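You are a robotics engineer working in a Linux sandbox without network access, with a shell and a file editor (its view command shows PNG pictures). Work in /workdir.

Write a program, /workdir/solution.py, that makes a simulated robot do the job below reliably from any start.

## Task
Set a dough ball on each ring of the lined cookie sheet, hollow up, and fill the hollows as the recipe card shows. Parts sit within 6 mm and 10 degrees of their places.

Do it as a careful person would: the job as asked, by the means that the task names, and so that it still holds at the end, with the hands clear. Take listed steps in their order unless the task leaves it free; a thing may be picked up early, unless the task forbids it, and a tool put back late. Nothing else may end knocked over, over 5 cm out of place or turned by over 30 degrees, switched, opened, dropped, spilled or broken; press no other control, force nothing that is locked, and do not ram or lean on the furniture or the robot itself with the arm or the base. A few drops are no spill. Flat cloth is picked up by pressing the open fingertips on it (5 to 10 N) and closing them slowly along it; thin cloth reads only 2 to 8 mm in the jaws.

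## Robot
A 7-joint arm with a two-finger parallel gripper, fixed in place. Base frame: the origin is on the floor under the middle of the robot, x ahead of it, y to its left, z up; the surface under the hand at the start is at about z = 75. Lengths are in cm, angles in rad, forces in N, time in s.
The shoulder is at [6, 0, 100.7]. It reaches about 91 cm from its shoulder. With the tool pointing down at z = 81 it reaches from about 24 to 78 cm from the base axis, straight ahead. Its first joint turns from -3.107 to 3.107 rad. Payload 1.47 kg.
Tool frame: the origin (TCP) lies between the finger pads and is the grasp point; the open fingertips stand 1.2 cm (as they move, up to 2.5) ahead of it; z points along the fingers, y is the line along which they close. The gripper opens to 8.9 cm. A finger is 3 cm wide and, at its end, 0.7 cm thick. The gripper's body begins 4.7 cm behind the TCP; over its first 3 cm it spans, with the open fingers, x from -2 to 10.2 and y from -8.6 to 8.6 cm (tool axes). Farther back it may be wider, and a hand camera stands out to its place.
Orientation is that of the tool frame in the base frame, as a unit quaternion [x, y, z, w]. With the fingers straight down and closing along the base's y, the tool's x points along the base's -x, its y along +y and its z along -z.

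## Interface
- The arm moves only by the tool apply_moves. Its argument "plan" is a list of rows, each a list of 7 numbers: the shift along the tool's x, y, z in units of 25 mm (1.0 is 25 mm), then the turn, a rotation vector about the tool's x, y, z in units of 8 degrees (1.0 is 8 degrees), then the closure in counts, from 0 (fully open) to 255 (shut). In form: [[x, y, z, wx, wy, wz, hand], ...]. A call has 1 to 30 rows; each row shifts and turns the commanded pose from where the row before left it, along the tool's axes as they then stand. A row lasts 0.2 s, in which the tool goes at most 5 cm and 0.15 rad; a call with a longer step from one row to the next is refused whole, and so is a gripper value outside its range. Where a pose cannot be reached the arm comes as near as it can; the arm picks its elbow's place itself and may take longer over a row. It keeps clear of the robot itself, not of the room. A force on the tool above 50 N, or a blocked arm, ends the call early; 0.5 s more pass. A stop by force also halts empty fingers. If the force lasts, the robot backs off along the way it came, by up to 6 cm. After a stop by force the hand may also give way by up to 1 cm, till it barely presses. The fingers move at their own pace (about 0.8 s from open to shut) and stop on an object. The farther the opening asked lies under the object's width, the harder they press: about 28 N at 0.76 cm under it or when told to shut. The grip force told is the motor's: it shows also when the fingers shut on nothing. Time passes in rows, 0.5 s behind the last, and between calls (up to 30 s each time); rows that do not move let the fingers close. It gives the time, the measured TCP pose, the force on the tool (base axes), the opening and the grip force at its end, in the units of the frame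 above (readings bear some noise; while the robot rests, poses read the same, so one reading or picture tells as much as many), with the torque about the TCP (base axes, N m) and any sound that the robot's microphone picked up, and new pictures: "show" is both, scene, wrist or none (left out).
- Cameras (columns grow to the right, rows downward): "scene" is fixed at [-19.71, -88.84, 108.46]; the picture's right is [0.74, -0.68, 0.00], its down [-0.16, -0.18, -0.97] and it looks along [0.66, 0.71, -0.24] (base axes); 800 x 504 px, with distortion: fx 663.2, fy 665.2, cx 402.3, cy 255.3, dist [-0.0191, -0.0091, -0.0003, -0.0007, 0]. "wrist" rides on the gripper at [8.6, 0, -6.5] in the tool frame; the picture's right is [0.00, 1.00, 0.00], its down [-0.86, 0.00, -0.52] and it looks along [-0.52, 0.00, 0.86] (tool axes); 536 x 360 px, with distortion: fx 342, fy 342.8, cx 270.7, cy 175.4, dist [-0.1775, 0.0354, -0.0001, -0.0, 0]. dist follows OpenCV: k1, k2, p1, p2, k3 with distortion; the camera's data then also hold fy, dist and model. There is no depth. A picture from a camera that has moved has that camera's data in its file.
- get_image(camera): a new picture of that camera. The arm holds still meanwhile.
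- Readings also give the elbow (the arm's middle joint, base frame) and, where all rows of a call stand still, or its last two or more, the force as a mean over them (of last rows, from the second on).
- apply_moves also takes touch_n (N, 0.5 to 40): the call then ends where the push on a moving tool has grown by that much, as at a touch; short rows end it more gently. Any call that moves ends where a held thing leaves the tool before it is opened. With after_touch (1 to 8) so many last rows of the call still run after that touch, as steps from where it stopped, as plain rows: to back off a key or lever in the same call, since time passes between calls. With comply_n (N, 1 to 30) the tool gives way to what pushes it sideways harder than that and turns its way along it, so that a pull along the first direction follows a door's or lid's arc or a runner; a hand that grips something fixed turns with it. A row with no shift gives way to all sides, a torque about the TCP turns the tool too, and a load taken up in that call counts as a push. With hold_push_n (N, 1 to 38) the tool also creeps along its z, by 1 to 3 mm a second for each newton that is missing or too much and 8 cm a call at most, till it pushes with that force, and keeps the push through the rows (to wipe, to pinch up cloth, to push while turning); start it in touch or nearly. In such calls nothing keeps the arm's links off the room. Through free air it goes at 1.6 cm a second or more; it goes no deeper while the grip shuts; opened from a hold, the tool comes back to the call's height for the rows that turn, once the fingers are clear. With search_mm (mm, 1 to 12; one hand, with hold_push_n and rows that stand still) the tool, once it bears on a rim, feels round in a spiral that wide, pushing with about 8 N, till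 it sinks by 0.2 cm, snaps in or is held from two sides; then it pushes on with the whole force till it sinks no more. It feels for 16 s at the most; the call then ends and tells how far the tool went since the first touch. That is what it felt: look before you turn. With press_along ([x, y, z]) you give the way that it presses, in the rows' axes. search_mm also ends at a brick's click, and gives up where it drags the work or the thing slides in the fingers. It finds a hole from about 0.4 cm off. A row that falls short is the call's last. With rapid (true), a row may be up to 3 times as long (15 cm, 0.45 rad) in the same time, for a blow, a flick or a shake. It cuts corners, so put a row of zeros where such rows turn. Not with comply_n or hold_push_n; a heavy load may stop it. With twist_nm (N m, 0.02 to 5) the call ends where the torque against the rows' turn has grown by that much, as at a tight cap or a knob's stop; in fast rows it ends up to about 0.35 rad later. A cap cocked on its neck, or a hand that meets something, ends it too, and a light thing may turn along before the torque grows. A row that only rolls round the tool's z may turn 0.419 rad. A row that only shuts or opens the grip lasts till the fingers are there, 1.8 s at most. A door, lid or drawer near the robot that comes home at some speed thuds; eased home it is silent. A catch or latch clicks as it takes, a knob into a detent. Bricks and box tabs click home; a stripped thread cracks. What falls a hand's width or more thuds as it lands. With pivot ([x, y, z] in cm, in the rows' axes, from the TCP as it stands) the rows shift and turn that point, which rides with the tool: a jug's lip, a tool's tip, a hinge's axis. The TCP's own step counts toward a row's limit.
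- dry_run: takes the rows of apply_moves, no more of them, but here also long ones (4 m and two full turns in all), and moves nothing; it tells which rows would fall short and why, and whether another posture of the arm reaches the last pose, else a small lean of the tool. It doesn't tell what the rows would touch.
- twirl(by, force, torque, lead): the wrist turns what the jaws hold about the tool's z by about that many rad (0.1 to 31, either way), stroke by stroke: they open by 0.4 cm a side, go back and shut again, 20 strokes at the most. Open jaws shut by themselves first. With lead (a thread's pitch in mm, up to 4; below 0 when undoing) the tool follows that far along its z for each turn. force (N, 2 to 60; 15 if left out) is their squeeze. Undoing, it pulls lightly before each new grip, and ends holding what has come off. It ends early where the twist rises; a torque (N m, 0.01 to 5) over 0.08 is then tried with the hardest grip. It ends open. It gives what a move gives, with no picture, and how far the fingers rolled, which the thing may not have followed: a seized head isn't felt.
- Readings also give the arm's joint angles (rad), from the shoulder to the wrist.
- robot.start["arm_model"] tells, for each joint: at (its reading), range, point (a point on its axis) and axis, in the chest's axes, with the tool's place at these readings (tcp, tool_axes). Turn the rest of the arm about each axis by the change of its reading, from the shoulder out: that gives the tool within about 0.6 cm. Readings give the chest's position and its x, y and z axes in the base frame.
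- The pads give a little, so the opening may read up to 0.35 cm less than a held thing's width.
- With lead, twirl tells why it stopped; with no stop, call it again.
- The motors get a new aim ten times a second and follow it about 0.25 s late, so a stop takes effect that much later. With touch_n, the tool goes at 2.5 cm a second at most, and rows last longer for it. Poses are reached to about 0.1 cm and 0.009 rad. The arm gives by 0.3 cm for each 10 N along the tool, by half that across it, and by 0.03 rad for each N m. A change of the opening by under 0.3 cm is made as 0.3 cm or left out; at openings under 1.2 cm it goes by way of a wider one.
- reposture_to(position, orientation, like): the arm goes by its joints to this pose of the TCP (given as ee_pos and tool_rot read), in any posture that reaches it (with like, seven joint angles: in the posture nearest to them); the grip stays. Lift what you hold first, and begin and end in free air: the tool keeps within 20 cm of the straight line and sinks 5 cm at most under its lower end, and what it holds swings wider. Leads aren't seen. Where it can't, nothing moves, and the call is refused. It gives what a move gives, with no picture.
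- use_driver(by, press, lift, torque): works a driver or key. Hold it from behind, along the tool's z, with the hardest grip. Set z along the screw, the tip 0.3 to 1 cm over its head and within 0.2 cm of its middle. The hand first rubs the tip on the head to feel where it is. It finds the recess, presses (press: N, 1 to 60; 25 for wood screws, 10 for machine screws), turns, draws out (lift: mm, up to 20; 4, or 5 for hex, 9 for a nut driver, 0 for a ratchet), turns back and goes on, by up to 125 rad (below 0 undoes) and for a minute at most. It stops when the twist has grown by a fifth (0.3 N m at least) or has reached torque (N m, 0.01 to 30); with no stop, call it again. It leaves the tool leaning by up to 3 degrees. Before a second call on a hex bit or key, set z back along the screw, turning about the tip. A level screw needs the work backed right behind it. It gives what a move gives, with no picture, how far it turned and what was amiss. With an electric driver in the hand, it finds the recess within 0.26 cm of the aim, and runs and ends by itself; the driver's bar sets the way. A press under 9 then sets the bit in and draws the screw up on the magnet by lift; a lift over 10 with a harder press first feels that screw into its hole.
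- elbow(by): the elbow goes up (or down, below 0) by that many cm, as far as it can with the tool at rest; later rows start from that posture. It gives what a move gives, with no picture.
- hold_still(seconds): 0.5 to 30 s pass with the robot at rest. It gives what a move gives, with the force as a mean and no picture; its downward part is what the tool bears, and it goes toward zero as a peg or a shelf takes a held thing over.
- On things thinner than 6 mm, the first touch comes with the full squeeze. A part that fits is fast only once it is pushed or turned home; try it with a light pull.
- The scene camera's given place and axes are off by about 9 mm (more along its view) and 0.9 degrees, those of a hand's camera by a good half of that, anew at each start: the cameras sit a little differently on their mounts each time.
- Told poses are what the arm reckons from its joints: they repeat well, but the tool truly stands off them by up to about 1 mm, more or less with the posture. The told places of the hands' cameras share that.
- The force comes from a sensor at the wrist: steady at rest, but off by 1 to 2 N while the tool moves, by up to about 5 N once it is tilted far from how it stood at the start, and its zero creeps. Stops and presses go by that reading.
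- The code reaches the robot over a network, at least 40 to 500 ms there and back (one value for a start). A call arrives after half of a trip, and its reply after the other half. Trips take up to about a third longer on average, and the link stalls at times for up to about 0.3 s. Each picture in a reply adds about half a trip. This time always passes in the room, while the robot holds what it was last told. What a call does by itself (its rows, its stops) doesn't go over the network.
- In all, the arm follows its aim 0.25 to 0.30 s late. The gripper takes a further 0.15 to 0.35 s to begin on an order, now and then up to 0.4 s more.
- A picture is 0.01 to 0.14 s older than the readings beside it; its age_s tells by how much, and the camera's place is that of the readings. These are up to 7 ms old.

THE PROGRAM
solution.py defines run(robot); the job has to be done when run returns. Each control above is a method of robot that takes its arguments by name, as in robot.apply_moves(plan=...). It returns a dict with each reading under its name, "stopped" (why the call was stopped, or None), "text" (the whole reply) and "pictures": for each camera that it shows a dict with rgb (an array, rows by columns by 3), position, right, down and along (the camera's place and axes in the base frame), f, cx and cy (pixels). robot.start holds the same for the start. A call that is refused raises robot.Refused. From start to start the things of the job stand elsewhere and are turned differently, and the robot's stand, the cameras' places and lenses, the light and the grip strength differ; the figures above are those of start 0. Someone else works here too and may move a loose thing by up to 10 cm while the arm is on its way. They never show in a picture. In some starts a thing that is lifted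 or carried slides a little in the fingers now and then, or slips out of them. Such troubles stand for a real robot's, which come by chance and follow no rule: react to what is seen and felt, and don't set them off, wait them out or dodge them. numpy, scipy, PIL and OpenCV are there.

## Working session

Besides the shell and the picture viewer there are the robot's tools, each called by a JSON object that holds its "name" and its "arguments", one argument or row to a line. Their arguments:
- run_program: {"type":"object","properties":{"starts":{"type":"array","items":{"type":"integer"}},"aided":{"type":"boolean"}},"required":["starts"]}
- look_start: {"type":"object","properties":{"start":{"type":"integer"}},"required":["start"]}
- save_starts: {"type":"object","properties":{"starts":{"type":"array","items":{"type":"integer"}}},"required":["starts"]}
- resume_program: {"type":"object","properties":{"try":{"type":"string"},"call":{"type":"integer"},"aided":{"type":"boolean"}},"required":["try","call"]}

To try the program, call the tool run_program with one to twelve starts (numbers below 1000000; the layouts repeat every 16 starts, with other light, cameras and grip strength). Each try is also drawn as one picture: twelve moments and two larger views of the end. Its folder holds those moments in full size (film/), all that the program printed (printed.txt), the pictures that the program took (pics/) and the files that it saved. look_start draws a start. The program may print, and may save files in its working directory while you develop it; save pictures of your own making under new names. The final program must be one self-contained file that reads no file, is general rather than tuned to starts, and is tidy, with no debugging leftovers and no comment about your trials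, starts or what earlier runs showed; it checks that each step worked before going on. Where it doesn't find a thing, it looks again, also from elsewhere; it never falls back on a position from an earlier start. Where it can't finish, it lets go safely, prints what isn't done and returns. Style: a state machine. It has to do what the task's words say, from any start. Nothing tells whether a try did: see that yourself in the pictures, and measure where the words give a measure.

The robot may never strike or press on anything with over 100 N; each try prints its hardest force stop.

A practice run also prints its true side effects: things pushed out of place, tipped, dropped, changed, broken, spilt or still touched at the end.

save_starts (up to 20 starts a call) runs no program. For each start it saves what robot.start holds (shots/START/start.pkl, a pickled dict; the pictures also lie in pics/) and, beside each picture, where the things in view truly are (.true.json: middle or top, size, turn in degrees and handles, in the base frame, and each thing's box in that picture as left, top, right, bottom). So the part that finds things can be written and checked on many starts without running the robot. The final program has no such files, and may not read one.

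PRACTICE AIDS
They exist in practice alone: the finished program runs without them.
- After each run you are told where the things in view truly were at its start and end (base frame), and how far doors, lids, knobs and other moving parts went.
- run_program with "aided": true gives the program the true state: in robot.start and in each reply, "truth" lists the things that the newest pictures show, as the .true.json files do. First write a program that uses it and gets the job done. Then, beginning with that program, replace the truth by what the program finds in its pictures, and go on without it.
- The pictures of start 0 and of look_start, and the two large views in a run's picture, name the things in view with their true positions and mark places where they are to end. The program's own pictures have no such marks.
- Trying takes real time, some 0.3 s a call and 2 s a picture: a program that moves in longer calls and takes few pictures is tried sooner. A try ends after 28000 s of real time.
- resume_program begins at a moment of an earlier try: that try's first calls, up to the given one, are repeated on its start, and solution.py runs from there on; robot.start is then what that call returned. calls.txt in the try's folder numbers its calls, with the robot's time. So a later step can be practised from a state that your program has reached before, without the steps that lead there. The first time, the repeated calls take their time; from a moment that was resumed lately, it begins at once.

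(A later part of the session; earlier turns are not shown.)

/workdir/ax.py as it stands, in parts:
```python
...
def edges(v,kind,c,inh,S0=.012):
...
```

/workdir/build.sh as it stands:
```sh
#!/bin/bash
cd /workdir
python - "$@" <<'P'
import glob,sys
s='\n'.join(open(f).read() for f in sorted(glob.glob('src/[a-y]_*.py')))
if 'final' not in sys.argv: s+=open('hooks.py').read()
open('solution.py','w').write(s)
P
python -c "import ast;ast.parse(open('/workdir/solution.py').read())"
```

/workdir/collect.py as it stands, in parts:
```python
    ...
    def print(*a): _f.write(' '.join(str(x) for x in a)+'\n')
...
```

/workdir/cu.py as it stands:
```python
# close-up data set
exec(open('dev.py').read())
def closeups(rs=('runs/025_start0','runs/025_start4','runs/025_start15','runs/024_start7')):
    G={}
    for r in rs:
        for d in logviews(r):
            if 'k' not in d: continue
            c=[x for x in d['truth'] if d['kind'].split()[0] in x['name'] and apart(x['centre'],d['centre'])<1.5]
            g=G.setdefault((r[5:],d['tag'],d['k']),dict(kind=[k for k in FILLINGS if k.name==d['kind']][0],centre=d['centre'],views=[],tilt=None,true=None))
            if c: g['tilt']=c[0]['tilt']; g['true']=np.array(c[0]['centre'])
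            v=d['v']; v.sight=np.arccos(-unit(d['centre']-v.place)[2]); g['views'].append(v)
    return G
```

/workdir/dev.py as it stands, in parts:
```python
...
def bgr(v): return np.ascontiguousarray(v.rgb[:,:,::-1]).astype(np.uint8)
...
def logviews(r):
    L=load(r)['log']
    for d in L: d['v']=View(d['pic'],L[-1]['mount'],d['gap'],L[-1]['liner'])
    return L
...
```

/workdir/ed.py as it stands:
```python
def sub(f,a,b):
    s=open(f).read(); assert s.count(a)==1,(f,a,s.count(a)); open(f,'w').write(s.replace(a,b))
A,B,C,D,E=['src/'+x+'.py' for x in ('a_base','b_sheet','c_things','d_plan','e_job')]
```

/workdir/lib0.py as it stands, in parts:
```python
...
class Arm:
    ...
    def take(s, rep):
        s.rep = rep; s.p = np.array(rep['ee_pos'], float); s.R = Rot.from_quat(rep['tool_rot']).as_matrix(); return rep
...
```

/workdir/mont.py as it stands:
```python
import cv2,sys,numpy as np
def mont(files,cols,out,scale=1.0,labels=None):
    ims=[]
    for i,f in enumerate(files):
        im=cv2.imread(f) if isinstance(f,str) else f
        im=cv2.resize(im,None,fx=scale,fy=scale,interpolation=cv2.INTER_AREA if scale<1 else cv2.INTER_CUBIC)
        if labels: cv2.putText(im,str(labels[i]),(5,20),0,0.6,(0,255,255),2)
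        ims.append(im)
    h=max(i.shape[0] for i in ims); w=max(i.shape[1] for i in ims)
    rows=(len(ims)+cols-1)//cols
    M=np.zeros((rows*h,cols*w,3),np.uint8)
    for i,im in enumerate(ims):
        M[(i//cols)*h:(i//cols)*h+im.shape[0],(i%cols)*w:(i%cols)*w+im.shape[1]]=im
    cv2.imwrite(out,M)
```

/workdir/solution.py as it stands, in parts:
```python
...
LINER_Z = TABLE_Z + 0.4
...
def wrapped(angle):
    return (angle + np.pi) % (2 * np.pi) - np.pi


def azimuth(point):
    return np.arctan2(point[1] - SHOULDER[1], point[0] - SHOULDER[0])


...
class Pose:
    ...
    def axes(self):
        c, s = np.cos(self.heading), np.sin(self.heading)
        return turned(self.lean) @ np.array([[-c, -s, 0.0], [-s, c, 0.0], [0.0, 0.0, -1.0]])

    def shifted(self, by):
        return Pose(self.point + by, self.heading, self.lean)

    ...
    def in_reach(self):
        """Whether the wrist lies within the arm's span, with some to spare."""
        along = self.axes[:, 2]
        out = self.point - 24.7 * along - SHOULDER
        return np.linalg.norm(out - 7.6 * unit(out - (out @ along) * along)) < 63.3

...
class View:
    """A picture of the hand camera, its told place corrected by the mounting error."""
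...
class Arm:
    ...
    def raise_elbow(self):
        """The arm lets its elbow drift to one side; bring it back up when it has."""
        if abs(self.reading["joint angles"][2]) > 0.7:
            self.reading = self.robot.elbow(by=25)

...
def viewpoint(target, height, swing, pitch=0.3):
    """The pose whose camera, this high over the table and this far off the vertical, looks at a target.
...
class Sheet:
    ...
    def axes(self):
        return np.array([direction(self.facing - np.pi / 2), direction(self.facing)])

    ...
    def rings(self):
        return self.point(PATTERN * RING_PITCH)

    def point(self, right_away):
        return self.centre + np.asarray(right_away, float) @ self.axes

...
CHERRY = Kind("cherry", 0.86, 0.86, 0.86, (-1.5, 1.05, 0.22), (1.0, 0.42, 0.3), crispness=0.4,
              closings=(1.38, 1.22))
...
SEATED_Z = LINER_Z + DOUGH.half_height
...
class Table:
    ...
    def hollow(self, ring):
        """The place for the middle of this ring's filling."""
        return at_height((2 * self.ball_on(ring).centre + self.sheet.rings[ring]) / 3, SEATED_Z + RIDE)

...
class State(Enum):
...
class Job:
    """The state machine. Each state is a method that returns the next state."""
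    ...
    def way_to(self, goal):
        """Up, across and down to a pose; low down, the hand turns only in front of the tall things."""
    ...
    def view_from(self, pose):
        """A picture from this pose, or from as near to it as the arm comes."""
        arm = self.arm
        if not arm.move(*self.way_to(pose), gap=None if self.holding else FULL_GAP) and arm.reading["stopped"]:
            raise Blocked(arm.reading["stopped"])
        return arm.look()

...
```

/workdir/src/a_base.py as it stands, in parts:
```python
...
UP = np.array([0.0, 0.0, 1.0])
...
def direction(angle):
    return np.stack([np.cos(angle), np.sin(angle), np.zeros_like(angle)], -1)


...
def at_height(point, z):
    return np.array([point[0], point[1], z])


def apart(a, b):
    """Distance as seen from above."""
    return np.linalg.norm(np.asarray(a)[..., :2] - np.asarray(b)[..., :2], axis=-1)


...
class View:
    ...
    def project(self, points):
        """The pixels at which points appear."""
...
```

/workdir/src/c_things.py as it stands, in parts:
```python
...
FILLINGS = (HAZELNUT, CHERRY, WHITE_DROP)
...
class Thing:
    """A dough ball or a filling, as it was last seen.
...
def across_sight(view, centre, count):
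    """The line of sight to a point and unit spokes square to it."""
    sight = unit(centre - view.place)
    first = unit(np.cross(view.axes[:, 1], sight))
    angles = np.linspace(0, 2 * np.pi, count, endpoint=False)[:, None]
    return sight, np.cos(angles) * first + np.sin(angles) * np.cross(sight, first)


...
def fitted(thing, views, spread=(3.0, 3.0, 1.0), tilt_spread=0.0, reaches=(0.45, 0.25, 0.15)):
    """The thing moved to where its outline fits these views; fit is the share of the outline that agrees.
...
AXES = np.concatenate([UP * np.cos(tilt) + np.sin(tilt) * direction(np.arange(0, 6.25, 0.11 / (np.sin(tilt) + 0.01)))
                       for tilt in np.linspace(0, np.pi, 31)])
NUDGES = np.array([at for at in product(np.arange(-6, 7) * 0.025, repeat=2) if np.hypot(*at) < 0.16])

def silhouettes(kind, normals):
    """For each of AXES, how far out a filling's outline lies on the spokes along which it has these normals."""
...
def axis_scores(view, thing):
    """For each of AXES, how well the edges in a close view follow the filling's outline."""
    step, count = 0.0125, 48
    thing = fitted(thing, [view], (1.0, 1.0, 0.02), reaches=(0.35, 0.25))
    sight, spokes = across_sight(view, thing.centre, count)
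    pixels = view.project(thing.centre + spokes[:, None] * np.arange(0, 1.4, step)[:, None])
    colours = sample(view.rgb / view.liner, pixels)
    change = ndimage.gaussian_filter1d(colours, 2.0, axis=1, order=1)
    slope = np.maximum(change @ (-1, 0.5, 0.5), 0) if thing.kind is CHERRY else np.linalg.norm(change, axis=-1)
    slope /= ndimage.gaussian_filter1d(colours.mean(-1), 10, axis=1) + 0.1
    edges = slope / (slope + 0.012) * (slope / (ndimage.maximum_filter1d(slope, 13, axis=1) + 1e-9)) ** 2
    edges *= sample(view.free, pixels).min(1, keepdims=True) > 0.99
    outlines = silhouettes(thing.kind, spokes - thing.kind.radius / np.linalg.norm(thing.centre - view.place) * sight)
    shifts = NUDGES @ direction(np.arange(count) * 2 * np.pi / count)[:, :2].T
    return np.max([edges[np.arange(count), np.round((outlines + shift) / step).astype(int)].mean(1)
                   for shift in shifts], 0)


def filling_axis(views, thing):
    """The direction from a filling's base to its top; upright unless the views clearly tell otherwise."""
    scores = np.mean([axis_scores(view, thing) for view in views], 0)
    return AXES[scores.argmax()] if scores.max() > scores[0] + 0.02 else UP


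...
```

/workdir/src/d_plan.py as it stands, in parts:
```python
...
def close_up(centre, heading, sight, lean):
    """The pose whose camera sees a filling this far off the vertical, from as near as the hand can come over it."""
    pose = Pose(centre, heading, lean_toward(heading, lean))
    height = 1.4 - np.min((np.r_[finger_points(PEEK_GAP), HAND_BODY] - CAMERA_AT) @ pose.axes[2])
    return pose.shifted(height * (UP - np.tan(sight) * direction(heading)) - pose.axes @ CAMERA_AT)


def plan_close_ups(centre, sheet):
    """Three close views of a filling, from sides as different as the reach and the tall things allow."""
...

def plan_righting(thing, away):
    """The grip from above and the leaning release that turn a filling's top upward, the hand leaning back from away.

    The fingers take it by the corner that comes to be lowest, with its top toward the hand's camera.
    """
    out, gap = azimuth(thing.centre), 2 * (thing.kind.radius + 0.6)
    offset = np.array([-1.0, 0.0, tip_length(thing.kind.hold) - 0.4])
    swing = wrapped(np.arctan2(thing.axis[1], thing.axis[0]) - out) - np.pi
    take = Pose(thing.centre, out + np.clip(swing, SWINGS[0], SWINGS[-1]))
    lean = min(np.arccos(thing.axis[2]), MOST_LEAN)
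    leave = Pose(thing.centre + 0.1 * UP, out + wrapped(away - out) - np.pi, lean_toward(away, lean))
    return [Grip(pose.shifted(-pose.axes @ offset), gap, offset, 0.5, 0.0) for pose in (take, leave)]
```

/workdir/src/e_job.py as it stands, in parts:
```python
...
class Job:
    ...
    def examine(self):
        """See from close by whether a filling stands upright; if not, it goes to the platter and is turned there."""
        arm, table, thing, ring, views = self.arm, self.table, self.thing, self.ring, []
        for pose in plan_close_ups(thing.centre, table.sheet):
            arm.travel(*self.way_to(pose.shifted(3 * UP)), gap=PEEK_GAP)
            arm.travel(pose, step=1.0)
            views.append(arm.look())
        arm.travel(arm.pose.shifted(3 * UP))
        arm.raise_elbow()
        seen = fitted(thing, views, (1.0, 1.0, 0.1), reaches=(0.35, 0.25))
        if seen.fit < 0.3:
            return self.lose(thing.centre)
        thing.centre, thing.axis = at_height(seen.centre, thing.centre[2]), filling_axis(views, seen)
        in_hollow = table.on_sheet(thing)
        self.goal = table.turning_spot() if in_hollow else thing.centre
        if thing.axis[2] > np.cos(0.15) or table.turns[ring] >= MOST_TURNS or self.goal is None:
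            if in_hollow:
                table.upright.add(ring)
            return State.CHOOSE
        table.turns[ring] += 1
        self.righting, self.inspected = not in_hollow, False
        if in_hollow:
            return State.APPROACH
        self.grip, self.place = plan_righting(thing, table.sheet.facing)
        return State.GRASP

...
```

```bash
cd /workdir && python - <<'E'
from ed import *
sub(C,"NUDGES = np.array([at for at in product(np.arange(-6, 7) * 0.025, repeat=2) if np.hypot(*at) < 0.16])",
"NUDGES = np.array([(x, y, wider) for x, y in product(np.arange(-6, 7) * 0.025, repeat=2) if np.hypot(x, y) < 0.16\n                   for wider in (-0.04, -0.02, 0.0, 0.02, 0.04)])")
sub(C,"    shifts = NUDGES @ direction(np.arange(count) * 2 * np.pi / count)[:, :2].T\n","    shifts = NUDGES @ (direction(np.arange(count) * 2 * np.pi / count) + UP).T\n")
sub(C,'''    return np.max([edges[np.arange(count), np.round((outlines + shift) / step).astype(int)].mean(1)
                   for shift in shifts], 0)''','''    places = np.round(outlines / step).astype(int) + edges.shape[1] * np.arange(count)
    return np.max([edges.take(places + shift).mean(1) for shift in np.round(shifts / step).astype(int)], 0)''')
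E
cat > t.py <<'E'
exec(open('cu.py').read())
for key,g in closeups().items():
    V=[v for v in g['views'] if .6<v.sight<1][:3]
    if not V: continue
    t0=time.time(); t=fitted(Thing(g['kind'],g['centre']),V,(1,1,.02),reaches=(.35,.25))
    sc=np.mean([axis_scores(v,t) for v in V],0); i=sc.argmax()
    print(key[0][-3:],key[1],key[2],g['kind'].name[0],g['tilt'],len(V),'fit %.2f best %.3f t%.0f up %.3f alt %.3f'%(t.fit,sc[i],np.degrees(np.arccos(AXES[i,2])),sc[i]-sc[0],sc[i]-sc[AXES@AXES[i]<.8].max()),'%.1fs'%(time.time()-t0))
E
python t.py
```

```text
rt0 p 0 c None 3 fit 0.88 best 0.581 t102 up 0.050 alt 0.001 0.4s
rt0 p 1 c 0 3 fit 0.92 best 0.785 t0 up 0.000 alt 0.000 0.4s
rt0 h 3 w 0 3 fit 0.88 best 0.743 t0 up 0.000 alt 0.129 0.3s
rt0 h 4 h None 3 fit 0.95 best 0.785 t0 up 0.000 alt 0.153 0.4s
rt0 h 5 h None 3 fit 0.97 best 0.802 t0 up 0.000 alt 0.178 0.4s
rt0 h 6 w None 3 fit 0.92 best 0.731 t0 up 0.000 alt 0.108 0.5s
rt0 h 7 w None 3 fit 0.97 best 0.672 t0 up 0.000 alt 0.076 0.4s
rt0 h 8 c None 3 fit 0.70 best 0.741 t174 up 0.005 alt 0.001 0.3s
rt0 h 9 h 0 3 fit 0.98 best 0.774 t0 up 0.000 alt 0.157 0.3s
rt4 p 0 c None 3 fit 0.73 best 0.293 t0 up 0.000 alt 0.000 0.3s
rt4 p 1 c 180 3 fit 0.91 best 0.616 t174 up 0.009 alt 0.002 0.3s
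rt4 h 3 w 0 3 fit 0.88 best 0.683 t0 up 0.000 alt 0.108 0.3s
rt4 h 4 h 0 3 fit 0.91 best 0.743 t0 up 0.000 alt 0.128 0.3s
rt4 h 5 h 0 3 fit 0.88 best 0.739 t0 up 0.000 alt 0.132 0.4s
rt4 h 6 w None 3 fit 0.90 best 0.724 t0 up 0.000 alt 0.149 0.4s
rt4 h 7 w 92 3 fit 0.81 best 0.579 t90 up 0.110 alt 0.049 0.4s
rt4 h 8 c None 3 fit 0.85 best 0.742 t78 up 0.126 alt 0.000 0.3s
rt4 h 9 h None 3 fit 0.91 best 0.748 t0 up 0.000 alt 0.153 0.3s
t15 p 1 c None 3 fit 0.93 best 0.797 t6 up 0.007 alt 0.003 0.3s
t15 h 3 w 92 3 fit 0.82 best 0.729 t96 up 0.265 alt 0.156 0.4s
t15 h 4 h None 3 fit 0.93 best 0.782 t0 up 0.000 alt 0.126 0.4s
t15 h 5 h 0 3 fit 0.97 best 0.775 t0 up 0.000 alt 0.120 0.3s
t15 h 6 w 180 3 fit 0.68 best 0.627 t174 up 0.187 alt 0.100 0.3s
t15 h 7 w None 3 fit 0.93 best 0.716 t0 up 0.000 alt 0.087 0.3s
t15 h 8 c None 3 fit 0.71 best 0.774 t6 up 0.001 alt 0.001 0.4s
t15 h 9 h 0 3 fit 0.98 best 0.779 t0 up 0.000 alt 0.145 0.3s
rt7 c 0 h None 3 fit 0.98 best 0.740 t0 up 0.000 alt 0.104 0.3s
rt7 c 1 h None 3 fit 0.98 best 0.754 t0 up 0.000 alt 0.121 0.4s
rt7 c 2 w None 3 fit 0.73 best 0.671 t0 up 0.000 alt 0.172 0.6s
rt7 c 3 h None 3 fit 0.68 best 0.217 t72 up 0.024 alt 0.007 0.4s
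rt7 c 4 c 79 3 fit 0.93 best 0.716 t102 up 0.124 alt 0.001 0.3s
rt7 c 5 w None 3 fit 0.74 best 0.659 t0 up 0.000 alt 0.149 0.3s
rt7 c 6 c None 1 fit 1.00 best 0.633 t84 up 0.136 alt 0.005 0.1s
rt7 c 8 w 0 3 fit 0.88 best 0.617 t6 up 0.004 alt 0.136 0.3s
```

```bash
cd /workdir && ./build.sh
```

```text
(no output)
```

{"name": "run_program", "arguments": {
  "starts": [15],
  "aided": true
}}

```text
start 15: the program ran to its end; ended at 1557 s after 747 calls; force stops 0; side effects: none; picture: runs/026_start15/film.png
truly, at the start (base frame, cm): lined cookie sheet middle [45.3, 26.4, 75.7], turned -45.0 degrees; thumbprint dough ball middle [5.1, 51.3, 77.2], turned -113.0 degrees; thumbprint dough ball middle [13.0, 46.2, 77.2], turned 4.0 degrees; thumbprint dough ball middle [18.0, 41.4, 77.2], turned 51.0 degrees; thumbprint dough ball middle [16.2, 63.2, 77.2], turned 16.0 degrees; thumbprint dough ball middle [21.3, 34.8, 77.2], turned -28.0 degrees; thumbprint dough ball middle [34.1, 45.5, 77.2], turned 171.0 degrees; thumbprint dough ball middle [10.8, 56.9, 77.2], turned -29.0 degrees; thumbprint dough ball middle [18.5, 55.2, 77.2], turned -9.0 degrees; thumbprint dough ball middle [27.8, 41.8, 77.2], turned -27.0 degrees; thumbprint dough ball middle [27.5, 51.5, 77.2], turned 20.0 degrees; hazelnut middle [67.3, 3.0, 76.6], turned -168.0 degrees; candied cherry middle [70.2, 12.5, 75.8], turned 55.0 degrees; white chocolate drop middle [70.6, -8.8, 75.8], turned -113.0 degrees; white chocolate drop middle [64.0, -11.3, 75.8], turned -122.0 degrees; hazelnut middle [60.6, 2.1, 76.6], turned 46.0 degrees
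truly, at the end (base frame, cm): lined cookie sheet middle [45.3, 26.4, 75.7], turned -45.0 degrees; thumbprint dough ball middle [37.4, 34.0, 76.6], turned -111.0 degrees; thumbprint dough ball middle [40.8, 21.8, 76.6], turned -32.0 degrees; thumbprint dough ball middle [49.8, 31.0, 76.6], turned 26.0 degrees; thumbprint dough ball middle [35.5, 26.9, 76.6], turned -18.0 degrees; thumbprint dough ball middle [46.1, 16.6, 76.6], turned -45.0 degrees; thumbprint dough ball middle [53.2, 18.5, 76.6], turned -179.0 degrees; thumbprint dough ball middle [44.6, 36.2, 76.6], turned -66.0 degrees; thumbprint dough ball middle [42.6, 29.0, 76.6], turned -7.0 degrees; thumbprint dough ball middle [55.1, 25.7, 76.6], turned -62.0 degrees; thumbprint dough ball middle [48.0, 23.8, 76.6], turned 19.0 degrees; hazelnut middle [46.1, 16.6, 78.0], turned -166.0 degrees; candied cherry middle [49.8, 30.9, 78.0], turned 62.0 degrees; white chocolate drop middle [37.3, 34.0, 78.0], turned 26.0 degrees; white chocolate drop middle [53.2, 18.6, 78.0], turned 118.0 degrees; hazelnut middle [47.9, 23.8, 78.0], turned 48.0 degrees
```

```bash
cd /workdir && awk '/EXAMINE ->/{f=1} f' runs/026_start15/dbg.txt | grep -v "^     #" | cut -c1-200; grep -B14 -m1 "TILT ->" runs/026_start15/dbg.txt | cut -c1-190
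```

```text
#383 t=738 EXAMINE -> CHOOSE (0.6s) ring 0 hazelnut tilt 0 az 0  q fit 0.97 best 0.798 t0 up 0.000 alt 0.130
#383 t=738 CHOOSE -> EXAMINE (0.0s) 
#395 t=771 EXAMINE -> CHOOSE (0.6s) ring 1 cherry tilt 0 az 0 err [0.04 0.03 0.  ] tilt 0 q fit 0.73 best 0.703 t6 up 0.005 alt 0.002
#395 t=771 CHOOSE -> EXAMINE (0.0s) 
#407 t=802 EXAMINE -> CHOOSE (0.6s) ring 2 white drop tilt 0 az 0  q fit 0.93 best 0.774 t0 up 0.000 alt 0.145
#407 t=802 CHOOSE -> EXAMINE (0.0s) 
#418 t=830 EXAMINE -> APPROACH (0.6s) ring 3 white drop tilt 90 az -23 err [0.01 0.03 0.  ] tilt 92 q fit 0.76 best 0.745 t90 up 0.252 alt 0.191
#420 t=834 APPROACH -> GRASP (2.8s) white drop [37.31 33.92 78.  ] uv [-11.    -0.17] tilt 90 goal [31.1 -5.4] off 42.45 err [0.01 0.02 0.  ] tilt 92 | swing -1.74 lean 0.00 gap 3.1 offs [0.   0.   2.
#424 t=844 GRASP -> CARRY (0.0s) 
#427 t=851 CARRY -> SET_DOWN (0.1s)  | swing -0.94 lean 0.00 gap 3.1 offs [0.   0.   2.34] cost 0.00
#432 t=860 SET_DOWN -> CHECK (0.0s) 
#434 t=862 CHECK -> EXAMINE (0.1s) white drop [63.62  0.7  76.6 ] uv [31.05 -5.39] tilt 0 goal [31.1 -5.4] off 0.08 err [ 0.02 -0.   -0.  ] tilt 92
#445 t=890 EXAMINE -> GRASP (0.6s) ring 3 white drop tilt 96 az -27 err [-0.01 -0.02 -0.  ] tilt 92 q fit 0.78 best 0.666 t96 up 0.197 alt 0.185
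#449 t=902 GRASP -> TILT (0.0s) 
#456 t=920 TILT -> CHECK (0.0s) 
#458 t=921 CHECK -> EXAMINE (0.1s) white drop [63.49  0.46 76.6 ] uv [31.12 -5.64] tilt 0 goal [31.  -5.4] off 0.23 err [0.09 0.06 0.  ] tilt 0
#469 t=947 EXAMINE -> CHOOSE (0.6s) ring 3 white drop tilt 0 az 0 err [-0.01 -0.02  0.  ] tilt 0 q fit 0.80 best 0.645 t0 up 0.000 alt 0.175
#471 t=949 APPROACH -> GRASP (0.2s) white drop [63.49  0.47 76.6 ] uv [31.12 -5.64] tilt 0 goal [-11.  -0.] off 42.52 err [0.09 0.07 0.  ] tilt 0 | swing -2.06 lean 0.00 gap 3.1 offs [0.   0.   2.04] 
#475 t=958 GRASP -> CARRY (0.0s) 
#478 t=966 CARRY -> SET_DOWN (0.1s)  | swing -2.86 lean 0.00 gap 3.1 offs [0.   0.   2.04] cost 4.85
#483 t=974 SET_DOWN -> CHECK (0.0s) 
#485 t=976 CHECK -> CHOOSE (0.1s) white drop [37.42 34.06 78.  ] uv [-11.03   0.  ] tilt 0 goal [-11.  -0.] off 0.04 err [0.12 0.06 0.  ] tilt 0
#485 t=976 CHOOSE -> EXAMINE (0.0s) 
#495 t=1002 EXAMINE -> CHOOSE (0.6s) ring 3 white drop tilt 0 az 0 err [ 0.04 -0.06  0.  ] tilt 0 q fit 0.92 best 0.760 t0 up 0.000 alt 0.150
#495 t=1002 CHOOSE -> EXAMINE (0.0s) 
#506 t=1029 EXAMINE -> CHOOSE (0.6s) ring 4 hazelnut tilt 0 az 0  q fit 0.96 best 0.838 t0 up 0.000 alt 0.191
#506 t=1029 CHOOSE -> EXAMINE (0.0s) 
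#517 t=1056 EXAMINE -> CHOOSE (0.6s) ring 5 hazelnut tilt 0 az 0 err [ 0.05 -0.01  0.  ] tilt 0 q fit 0.97 best 0.846 t0 up 0.000 alt 0.185
#517 t=1056 CHOOSE -> EXAMINE (0.0s) 
#528 t=1084 EXAMINE -> APPROACH (0.7s) ring 6 white drop tilt 12 az 29 err [-0.01 -0.07  0.  ] tilt 180 q fit 0.92 best 0.553 t12 up 0.062 alt 0.053
#530 t=1088 APPROACH -> GRASP (2.6s) white drop [53.11 18.51 78.01] uv [11.07 -0.07] tilt 12 goal [31.1 -5.4] off 20.75 err [ 0.01 -0.09  0.01] tilt 180 | swing -1.74 lean 0.00 gap 3.1 offs [0.   0.  
#534 t=1098 GRASP -> CARRY (0.0s) 
#537 t=1104 CARRY -> SET_DOWN (0.1s)  | swing -1.34 lean 0.00 gap 3.1 offs [0.   0.   2.34] cost 0.00
#542 t=1113 SET_DOWN -> CHECK (0.0s) 
#544 t=1114 CHECK -> EXAMINE (0.1s) white drop [63.69  0.47 76.6 ] uv [31.26 -5.5 ] tilt 0 goal [31.1 -5.4] off 0.16 err [ 0.09 -0.23  0.  ] tilt 180
#555 t=1142 EXAMINE -> GRASP (0.6s) ring 6 white drop tilt 12 az 29 err [ 0.05 -0.03  0.  ] tilt 180 q fit 0.83 best 0.502 t12 up 0.037 alt 0.057
#559 t=1153 GRASP -> TILT (0.0s) 
#566 t=1166 TILT -> CHECK (0.0s) 
#568 t=1167 CHECK -> EXAMINE (0.1s) white drop [63.61  0.57 76.6 ] uv [31.13 -5.48] tilt 0 goal [31.1 -5.4] off 0.10 err [-0.09 -0.13  0.  ] tilt 180
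#579 t=1193 EXAMINE -> GRASP (0.6s) ring 6 white drop tilt 12 az 145 err [0.04 0.   0.  ] tilt 180 q fit 0.85 best 0.496 t12 up 0.029 alt 0.036
#583 t=1204 GRASP -> TILT (0.0s) 
#590 t=1219 TILT -> CHECK (0.0s) 
#592 t=1220 CHECK -> EXAMINE (0.1s) white drop [63.84  0.67 76.61] uv [31.22 -5.25] tilt 0 goal [31.1 -5.3] off 0.10 err [-0.06 -0.13  0.01] tilt 180
#603 t=1246 EXAMINE -> GRASP (0.7s) ring 6 white drop tilt 12 az 58 err [ 0.04 -0.01  0.01] tilt 180 q fit 0.86 best 0.508 t12 up 0.047 alt 0.052
#607 t=1256 GRASP -> TILT (0.0s) 
#614 t=1269 TILT -> CHECK (0.0s) 
#616 t=1270 CHECK -> EXAMINE (0.1s) white drop [63.96  0.82 76.61] uv [31.21 -5.06] tilt 0 goal [31.2 -5.1] off 0.04 err [-0.14 -0.18  0.01] tilt 180
#627 t=1296 EXAMINE -> GRASP (0.6s) ring 6 white drop tilt 12 az 58 err [-0.   -0.06  0.01] tilt 180 q fit 0.89 best 0.504 t12 up 0.033 alt 0.038
#631 t=1306 GRASP -> TILT (0.0s) 
#638 t=1318 TILT -> CHECK (0.0s) 
#640 t=1320 CHECK -> EXAMINE (0.1s) white drop [64.1   0.93 76.61] uv [31.23 -4.88] tilt 0 goal [31.2 -4.9] off 0.01 err [-0.1  -0.17  0.01] tilt 180
#651 t=1345 EXAMINE -> GRASP (0.6s) ring 6 white drop tilt 12 az 58 err [ 0.03 -0.05  0.01] tilt 180 q fit 0.87 best 0.507 t12 up 0.042 alt 0.045
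#655 t=1355 GRASP -> TILT (0.0s) 
#662 t=1367 TILT -> CHECK (0.0s) 
#664 t=1369 CHECK -> EXAMINE (0.1s) white drop [64.29  0.99 76.61] uv [31.33 -4.7 ] tilt 0 goal [31.2 -4.7] off 0.09 err [-0.11 -0.21  0.01] tilt 180
#675 t=1395 EXAMINE -> CHOOSE (0.6s) ring 6 white drop tilt 12 az 29 err [-0.01 -0.07  0.01] tilt 180 q fit 0.88 best 0.499 t12 up 0.036 alt 0.047
#677 t=1397 APPROACH -> GRASP (0.2s) white drop [64.39  1.05 76.62] uv [31.35 -4.59] tilt 12 goal [11.1 -0.1] off 20.72 err [-0.01 -0.15  0.02] tilt 180 | swing -1.74 lean 0.00 gap 3.1 offs [0.   0.  
#681 t=1406 GRASP -> CARRY (0.0s) 
#684 t=1412 CARRY -> SET_DOWN (0.1s)  | swing -2.06 lean 0.00 gap 3.1 offs [0.   0.   2.04] cost 4.92
#689 t=1420 SET_DOWN -> CHECK (0.0s) 
#691 t=1421 CHECK -> CHOOSE (0.1s) white drop [53.19 18.39 78.  ] uv [11.21 -0.1 ] tilt 0 goal [11.1 -0.1] off 0.09 err [-0.01 -0.21  0.  ] tilt 180
#691 t=1421 CHOOSE -> EXAMINE (0.0s) 
#702 t=1448 EXAMINE -> CHOOSE (0.6s) ring 6 white drop tilt 12 az -42 err [0.02 0.01 0.  ] tilt 180 q fit 0.88 best 0.545 t12 up 0.047 alt 0.013
#702 t=1448 CHOOSE -> EXAMINE (0.0s) 
#714 t=1474 EXAMINE -> CHOOSE (0.6s) ring 7 white drop tilt 0 az 0  q fit 0.97 best 0.731 t0 up 0.000 alt 0.100
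#714 t=1474 CHOOSE -> EXAMINE (0.0s) 
#725 t=1501 EXAMINE -> CHOOSE (0.6s) ring 8 cherry tilt 0 az 0  q fit 0.74 best 0.762 t174 up 0.013 alt 0.003
#725 t=1501 CHOOSE -> EXAMINE (0.0s) 
#736 t=1529 EXAMINE -> CHOOSE (0.6s) ring 9 hazelnut tilt 0 az 0 err [-0.03 -0.06  0.  ] tilt 0 q fit 0.93 best 0.815 t0 up 0.000 alt 0.154
#736 t=1529 CHOOSE -> INSPECT (0.0s) 
#746 t=1551 INSPECT -> CHOOSE (5.1s) d(-0.0,6.5,76.60) d(3.7,0.0,76.60) d(7.5,-6.4,76.60) d(-3.7,-0.0,76.60) d(-7.4,6.5,76.60) d(-7.3,-6.5,76.60) d(0.0,-6.3,76.60) d(7.5,6.4,76.60) d(-11.0,-0.1,76.60)
#746 t=1551 CHOOSE -> FINISH (0.0s) 
#747 t=1557 FINISH -> None (0.0s) 
elbow (113.4, 296, [0.182, 0.956, -0.251, 1.154, 0.236, 1.061, 2.087]) squeeze {'dough ball': 3.4, 'white drop': 19.5, 'hazelnut': 11.1, 'cherry': 6.2}
visits {'FIND_SHEET': 1, 'CALIBRATE': 1, 'READ_CARD': 1, 'SURVEY': 1, 'CHOOSE': 36, 'APPROACH': 24, 'GRASP': 30, 'CARRY': 24, 'SET_DOWN': 24, 'CHECK': 30, 'EXAMINE': 20, 'TILT': 6, 'SEARCH': 0, 'INSPE
#434 t=862 CHECK -> EXAMINE (0.1s) white drop [63.62  0.7  76.6 ] uv [31.05 -5.39] tilt 0 goal [31.1 -5.4] off 0.08 err [ 0.02 -0.   -0.  ] tilt 92
#445 t=890 EXAMINE -> GRASP (0.6s) ring 3 white drop tilt 96 az -27 err [-0.01 -0.02 -0.  ] tilt 92 q fit 0.78 best 0.666 t96 up 0.197 alt 0.185
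     #446 apply 23 ee [64.47  0.18 81.89] F [0.4, -0.1, 0.5] gap 2.91 sq 0.1   
     #447 apply 16 ee [64.55  0.2  78.72] F [0.1, -0.1, 0.3] gap 2.91 sq 0.0   
     #448 apply 1 ee [64.55  0.2  78.72] F [0.3, -0.4, 0.3] gap 1.63 sq 10.5   
     #449 apply 1 ee [64.55  0.2  78.72] F [0.2, 0.0, 0.5] gap 1.63 sq 10.1   
#449 t=902 GRASP -> TILT (0.0s) 
     #450 apply 7 ee [64.51  0.19 82.74] F [0.4, -0.1, 0.3] gap 1.63 sq 10.4 [0.302, 0.567, -0.354, 1.714, 0.241, 0.902, 0.33]  
     #451 apply 19 ee [62.45 -0.5  82.38] F [0.5, -0.5, 0.0] gap 1.63 sq 10.4 [-0.792, 0.576, 0.51, 2.155, 1.714, 0.859, -2.712]  
     #452 apply 7 ee [62.37 -0.56 79.32] F [0.5, -0.1, 0.1] gap 1.63 sq 10.4 [-0.775, 0.661, 0.483, 2.124, 1.721, 0.855, -2.775]  
     #453 apply 11 ee [62.43 -0.6  78.45] F [0.8, -0.1, 0.8] gap 1.63 sq 10.4 [-0.768, 0.688, 0.476, 2.112, 1.723, 0.855, -2.793] stopped in row 11: the force on the tool changed by as much 
     #454 apply 1 ee [62.42 -0.55 78.43] F [0.3, 0.1, -0.1] gap 2.91 sq 0.0 [-0.77, 0.691, 0.475, 2.108, 1.717, 0.862, -2.796]  
     #455 apply 6 ee [62.31 -0.49 82.3 ] F [0.6, 0.1, 0.3] gap 2.91 sq 0.0 [-0.782, 0.574, 0.496, 2.157, 1.71, 0.869, -2.714]  
     #456 apply 9 ee [62.42 -0.46 84.27] F [0.0, 0.1, 0.2] gap 2.91 sq 0.1 [0.031, 0.449, -0.045, 1.813, 0.026, 0.878, -0.824]  
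#456 t=920 TILT -> CHECK (0.0s) 
```

```bash
cd /workdir && cat > ex.py <<'E'
exec(open('dev.py').read())
def exams(r):
    G={}
    for d in logviews(r):
        if d['tag']!='examine': continue
        n,c,_=d['info']['thing']; kind=[k for k in FILLINGS if k.name==n][0]
        g=G.setdefault(d['info']['visit'],dict(kind=kind,centre=c,views=[],tilt=None,ring=d['info']['ring'],run=r[5:]))
        g['views'].append(d['v'])
        t=[x for x in d['truth'] or [] if n.split()[0] in x['name'] and apart(x['centre'],c)<1.5]
        if t: g['tilt']=t[0]['tilt']; g['true']=np.array(t[0]['centre'])
    return list(G.values())
def tile(v,g,axis=None,size=150,c=None):
    c=fitted(Thing(g['kind'],g['centre']),[v],(1,1,.02),reaches=(.35,.25)).centre if c is None else c
    p=v.project(c); z=size/(2.7*v.focal[0]/np.linalg.norm(c-v.place))
    M=np.array([[-z,0,size/2+z*p[0]],[0,-z,size/2+z*p[1]]]); im=cv2.warpAffine((255*(bgr(v)/255.)**.7).astype(np.uint8),M,(size,size),flags=cv2.INTER_CUBIC)
    if axis is not None:
        s,sp=across_sight(v,c,48); r=silhouettes(g['kind'],sp-.85/np.linalg.norm(c-v.place)*s)[(AXES@axis).argmax()]
        for q in v.project(c+sp*r[:,None]): cv2.circle(im,tuple((M@np.r_[q,1]).round().astype(int).tolist()),1,(0,255,0),-1)
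    cv2.putText(im,'%s r%s t%s'%(g['run'][-2:],g['ring'],g['tilt']),(2,12),0,.4,(0,255,255),1)
    return im
def sheet_(ims,n):
    while len(ims)%n: ims.append(ims[0]*0)
    cv2.imwrite('v.png',np.vstack([np.hstack(ims[i:i+n]) for i in range(0,len(ims),n)]))
E
cat > t.py <<'E'
exec(open('ex.py').read())
G=[g for g in exams('runs/026_start15') if g['tilt']==180]
sheet_([tile(v,g,-UP,200,c) for g in (G[0],G[1],G[3]) for c in (None,g['true']) for v in g['views']],6)
E
python t.py
```

```text
(no output)
```

View /workdir/v.png

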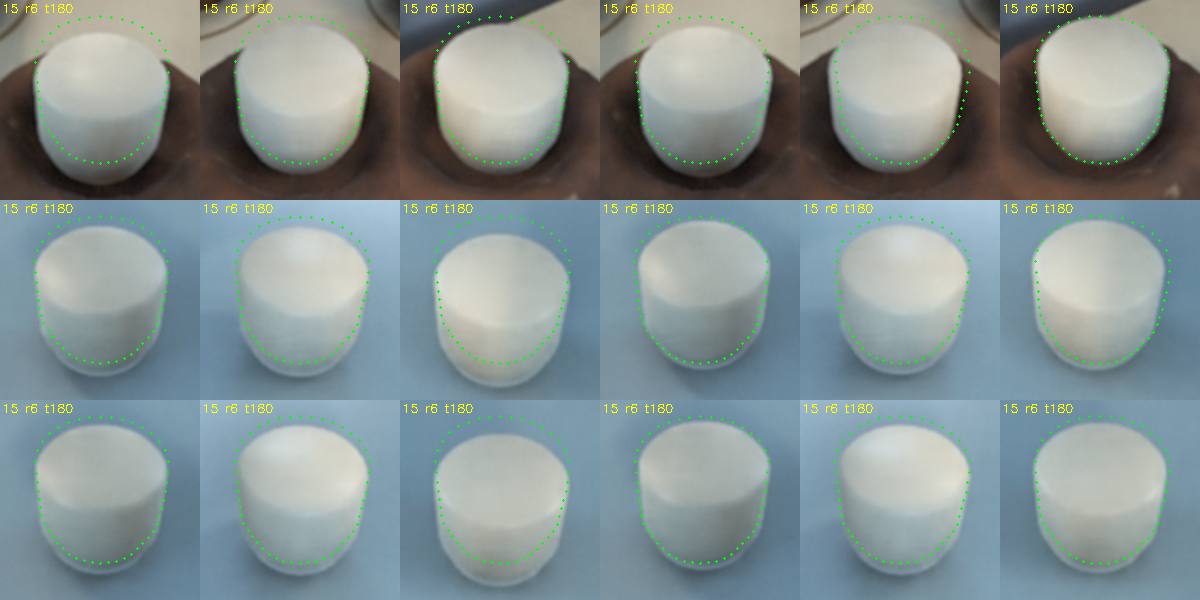

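```bash
cd /workdir && python - <<'E'
from ed import *
sub(C,"    thing = fitted(thing, [view], (1.0, 1.0, 0.02), reaches=(0.35, 0.25))\n","")
sub(C,"product(np.arange(-6, 7) * 0.025, repeat=2) if np.hypot(x, y) < 0.16","product(np.arange(-8, 9) * 0.025, repeat=2) if np.hypot(x, y) < 0.21")
sub(E,"fitted(thing, views, (1.0, 1.0, 0.1), reaches=(0.35, 0.25))","fitted(thing, views, (1.0, 1.0, 0.002), reaches=(0.35, 0.25))")
sub(E,"thing.centre, thing.axis = at_height(seen.centre, thing.centre[2]), filling_axis(views, seen)","thing.centre, thing.axis = seen.centre, filling_axis(views, seen)")
E
cat > t.py <<'E'
exec(open('cu.py').read()); exec(open('ex.py').read())
G=[dict(g,run=k[0],ring=k[2],views=[v for v in g['views'] if .6<v.sight<1][:3]) for k,g in closeups().items()]+exams('runs/026_start15')
for g in G:
    V=g['views']
    if not V: continue
    t0=time.time(); t=fitted(Thing(g['kind'],g['centre']),V,(1,1,.002),reaches=(.35,.25))
    sc=np.mean([axis_scores(v,t) for v in V],0); i=sc.argmax()
    print(g['run'][-2:],g['ring'],g['kind'].name[0],g['tilt'],'%.0f best %.2f t%.0f up %.2f alt %.2f'%(t.centre[2],sc[i],np.degrees(np.arccos(AXES[i,2])),sc[i]-sc[0],sc[i]-sc[AXES@AXES[i]<.8].max()))
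E
python t.py | paste - - 
```

```text
t0 0 c None 77 best 0.58 t102 up 0.05 alt 0.00	t0 1 c 0 77 best 0.78 t6 up 0.00 alt 0.00
t0 3 w 0 78 best 0.77 t0 up 0.00 alt 0.15	t0 4 h None 78 best 0.77 t0 up 0.00 alt 0.15
t0 5 h None 78 best 0.77 t0 up 0.00 alt 0.13	t0 6 w None 78 best 0.70 t6 up 0.01 alt 0.09
t0 7 w None 78 best 0.70 t0 up 0.00 alt 0.10	t0 8 c None 78 best 0.78 t174 up 0.00 alt 0.00
t0 9 h 0 78 best 0.75 t0 up 0.00 alt 0.13	t4 0 c None 76 best 0.28 t0 up 0.00 alt 0.00
t4 1 c 180 76 best 0.61 t6 up 0.00 alt 0.00	t4 3 w 0 78 best 0.67 t0 up 0.00 alt 0.08
t4 4 h 0 78 best 0.74 t0 up 0.00 alt 0.13	t4 5 h 0 78 best 0.71 t0 up 0.00 alt 0.12
t4 6 w None 78 best 0.72 t0 up 0.00 alt 0.14	t4 7 w 92 78 best 0.67 t96 up 0.20 alt 0.13
t4 8 c None 78 best 0.75 t102 up 0.14 alt 0.01	t4 9 h None 78 best 0.71 t0 up 0.00 alt 0.12
15 1 c None 77 best 0.79 t6 up 0.01 alt 0.00	15 3 w 92 78 best 0.72 t96 up 0.26 alt 0.16
15 4 h None 78 best 0.77 t0 up 0.00 alt 0.13	15 5 h 0 78 best 0.77 t0 up 0.00 alt 0.12
15 6 w 180 78 best 0.75 t180 up 0.30 alt 0.20	15 7 w None 78 best 0.73 t0 up 0.00 alt 0.08
15 8 c None 78 best 0.77 t6 up 0.00 alt 0.00	15 9 h 0 78 best 0.79 t0 up 0.00 alt 0.13
t7 0 h None 77 best 0.73 t0 up 0.00 alt 0.10	t7 1 h None 77 best 0.74 t0 up 0.00 alt 0.10
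t7 2 w None 77 best 0.70 t0 up 0.00 alt 0.18	t7 3 h None 77 best 0.22 t90 up 0.02 alt 0.00
t7 4 c 79 76 best 0.71 t78 up 0.12 alt 0.00	t7 5 w None 77 best 0.71 t0 up 0.00 alt 0.19
t7 6 c None 76 best 0.65 t90 up 0.16 alt 0.00	t7 8 w 0 77 best 0.63 t0 up 0.00 alt 0.16
15 0 h None 78 best 0.79 t0 up 0.00 alt 0.12	15 1 c 0 78 best 0.71 t6 up 0.00 alt 0.00
15 2 w None 78 best 0.77 t0 up 0.00 alt 0.13	15 3 w 92 78 best 0.75 t90 up 0.22 alt 0.15
15 3 w 92 77 best 0.66 t96 up 0.19 alt 0.14	15 3 w 0 77 best 0.68 t0 up 0.00 alt 0.17
15 3 w 0 78 best 0.74 t0 up 0.00 alt 0.12	15 4 h None 78 best 0.77 t0 up 0.00 alt 0.13
15 5 h 0 78 best 0.79 t0 up 0.00 alt 0.13	15 6 w 180 78 best 0.74 t180 up 0.30 alt 0.20
15 6 w 180 77 best 0.73 t180 up 0.31 alt 0.27	15 6 w 180 77 best 0.75 t180 up 0.30 alt 0.27
15 6 w 180 77 best 0.70 t180 up 0.24 alt 0.21	15 6 w 180 77 best 0.70 t180 up 0.25 alt 0.23
15 6 w 180 77 best 0.69 t180 up 0.25 alt 0.22	15 6 w 180 77 best 0.73 t180 up 0.29 alt 0.26
15 6 w 180 78 best 0.77 t180 up 0.27 alt 0.24	15 7 w None 78 best 0.71 t0 up 0.00 alt 0.08
15 8 c None 78 best 0.78 t174 up 0.02 alt 0.01	15 9 h 0 78 best 0.79 t0 up 0.00 alt 0.13
```

```bash
cd /workdir && python - <<'E'
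from ed import *
sub(E,"plan_righting(thing, table.sheet.facing)","plan_righting(thing, table.sheet)")
sub(D,'''def plan_righting(thing, away):
    """The grip from above and the leaning release that turn a filling's top upward, the hand leaning back from away.

    The fingers take it by the corner that comes to be lowest, with its top toward the hand's camera.
    """
    out, gap = azimuth(thing.centre), 2 * (thing.kind.radius + 0.6)
''','''def plan_righting(thing, sheet):
    """The grip from above and the leaning release that turn a filling's top upward.

    The fingers take it by the corner that comes to be lowest, with its top toward the hand's camera.
    The hand leans back over the table's front edge, well out of the arm's plane, so that the wrist can follow.
    """
    out, gap = azimuth(thing.centre), 2 * (thing.kind.radius + 0.6)
    away = out + np.copysign(1.05, wrapped(sheet.facing - out))
''')
sub(D,"out + wrapped(away - out) - np.pi, lean","away - np.pi, lean")
E
cat > exp3.py <<'E'

import pickle as _pk
def run(robot):
    job = Job(robot); f = open('dbg.txt','w',buffering=1); LOG=[]; arm=job.arm; st={'n':0}
    def until(s,stops):
        while s not in stops: f.write(s.name+' '); job.visits[s]+=1; s=getattr(job,s.name.lower())()
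        return s
    def truth(c):
        T=[t for t in robot.get_image(camera='wrist')['truth'] if 'cherry' in t['name'] and apart(t['centre'],c)<1.5]
        return T[0] if T else None
    def shoot(t,tag):
        V=[]; st['n']+=1
        for p0 in plan_close_ups(t.centre,job.table.sheet):
            first=True
            for sight,phi in ((0.12,-0.1),(0.8,0.45),(1.2,0.62)):
                p=close_up(t.centre,p0.heading,sight,phi)
                if not (p.in_reach() and p.shifted(3*UP).in_reach()): continue
                if first: arm.move(*job.way_to(p.shifted(3*UP)),gap=PEEK_GAP)
                first=False; arm.move(p,step=1.0)
                rep=robot.get_image(camera='wrist')
                LOG.append(dict(k=st['n'],kind=t.kind.name,centre=t.centre,pic=dict(rep['pictures']['wrist']),truth=rep.get('truth'),gap=arm.gap,mount=arm.mount,liner=arm.liner,tag=tag,sight=sight))
                st['t']=next((x['tilt'] for x in rep['truth'] if 'cherry' in x['name'] and apart(x['centre'],t.centre)<1.5),None)
                if sight<1: V.append(View(rep['pictures']['wrist'],arm.mount,arm.gap,arm.liner))
            arm.move(arm.pose.shifted(3*UP))
        arm.raise_elbow(); seen=fitted(t,V,(1,1,.002),reaches=(.35,.25)); t.centre=seen.centre
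        a=filling_axis(V,seen); f.write('\n%s %d true %s est %s\n'%(tag,st['n'],st['t'],a.round(2))); return a
    def move(t,goal):
        job.thing,job.goal,job.righting=t,goal,False
        assert until(State.APPROACH,(State.CHOOSE,State.SEARCH)) is State.CHOOSE
    try:
        until(State.FIND_SHEET,(State.CHOOSE,)); T=job.table
        ball=min((b for b in T.balls if b.tilt==0),key=lambda b:apart(b.centre,T.sheet.rings[8])); move(ball,at_height(T.sheet.rings[8],SEATED_Z))
        for c in [t for t in T.fillings if t.kind is CHERRY]:
            job.view_from(viewpoint(c.centre,25,-1.0))
            if truth(c.centre): break
        spot=at_height(T.platter.centre-3*T.sheet.axes[1],76.6)
        for i,t in enumerate([t for t in T.fillings if t is not c and apart(t.centre,spot)<7.5]):
            move(t,at_height(T.sheet.point((-12+3*i,4)),LINER_Z+.8))
        for i in range(4):
            move(c,T.hollow(8)); shoot(c,'h'); move(c,spot); a=shoot(c,'p')
            if i==3: break
            if abs(a[2])>.7: c.axis=direction(T.sheet.facing)
            else:
                if (a[2]>0)!=(st['t']<90): a=-a
                c.axis=-a if st.get('last')!=180 else a
            if st['t'] in (0,180): st['last']=st['t']
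            job.thing,job.righting,job.goal=c,True,c.centre; job.grip,job.place=plan_righting(c,T.sheet)
            assert until(State.GRASP,(State.CHOOSE,State.SEARCH)) is State.CHOOSE
    finally:
        _pk.dump(dict(log=LOG),open('log.pkl','wb'))
E
./build.sh final; cat exp3.py >> solution.py
```

```text
(no output)
```

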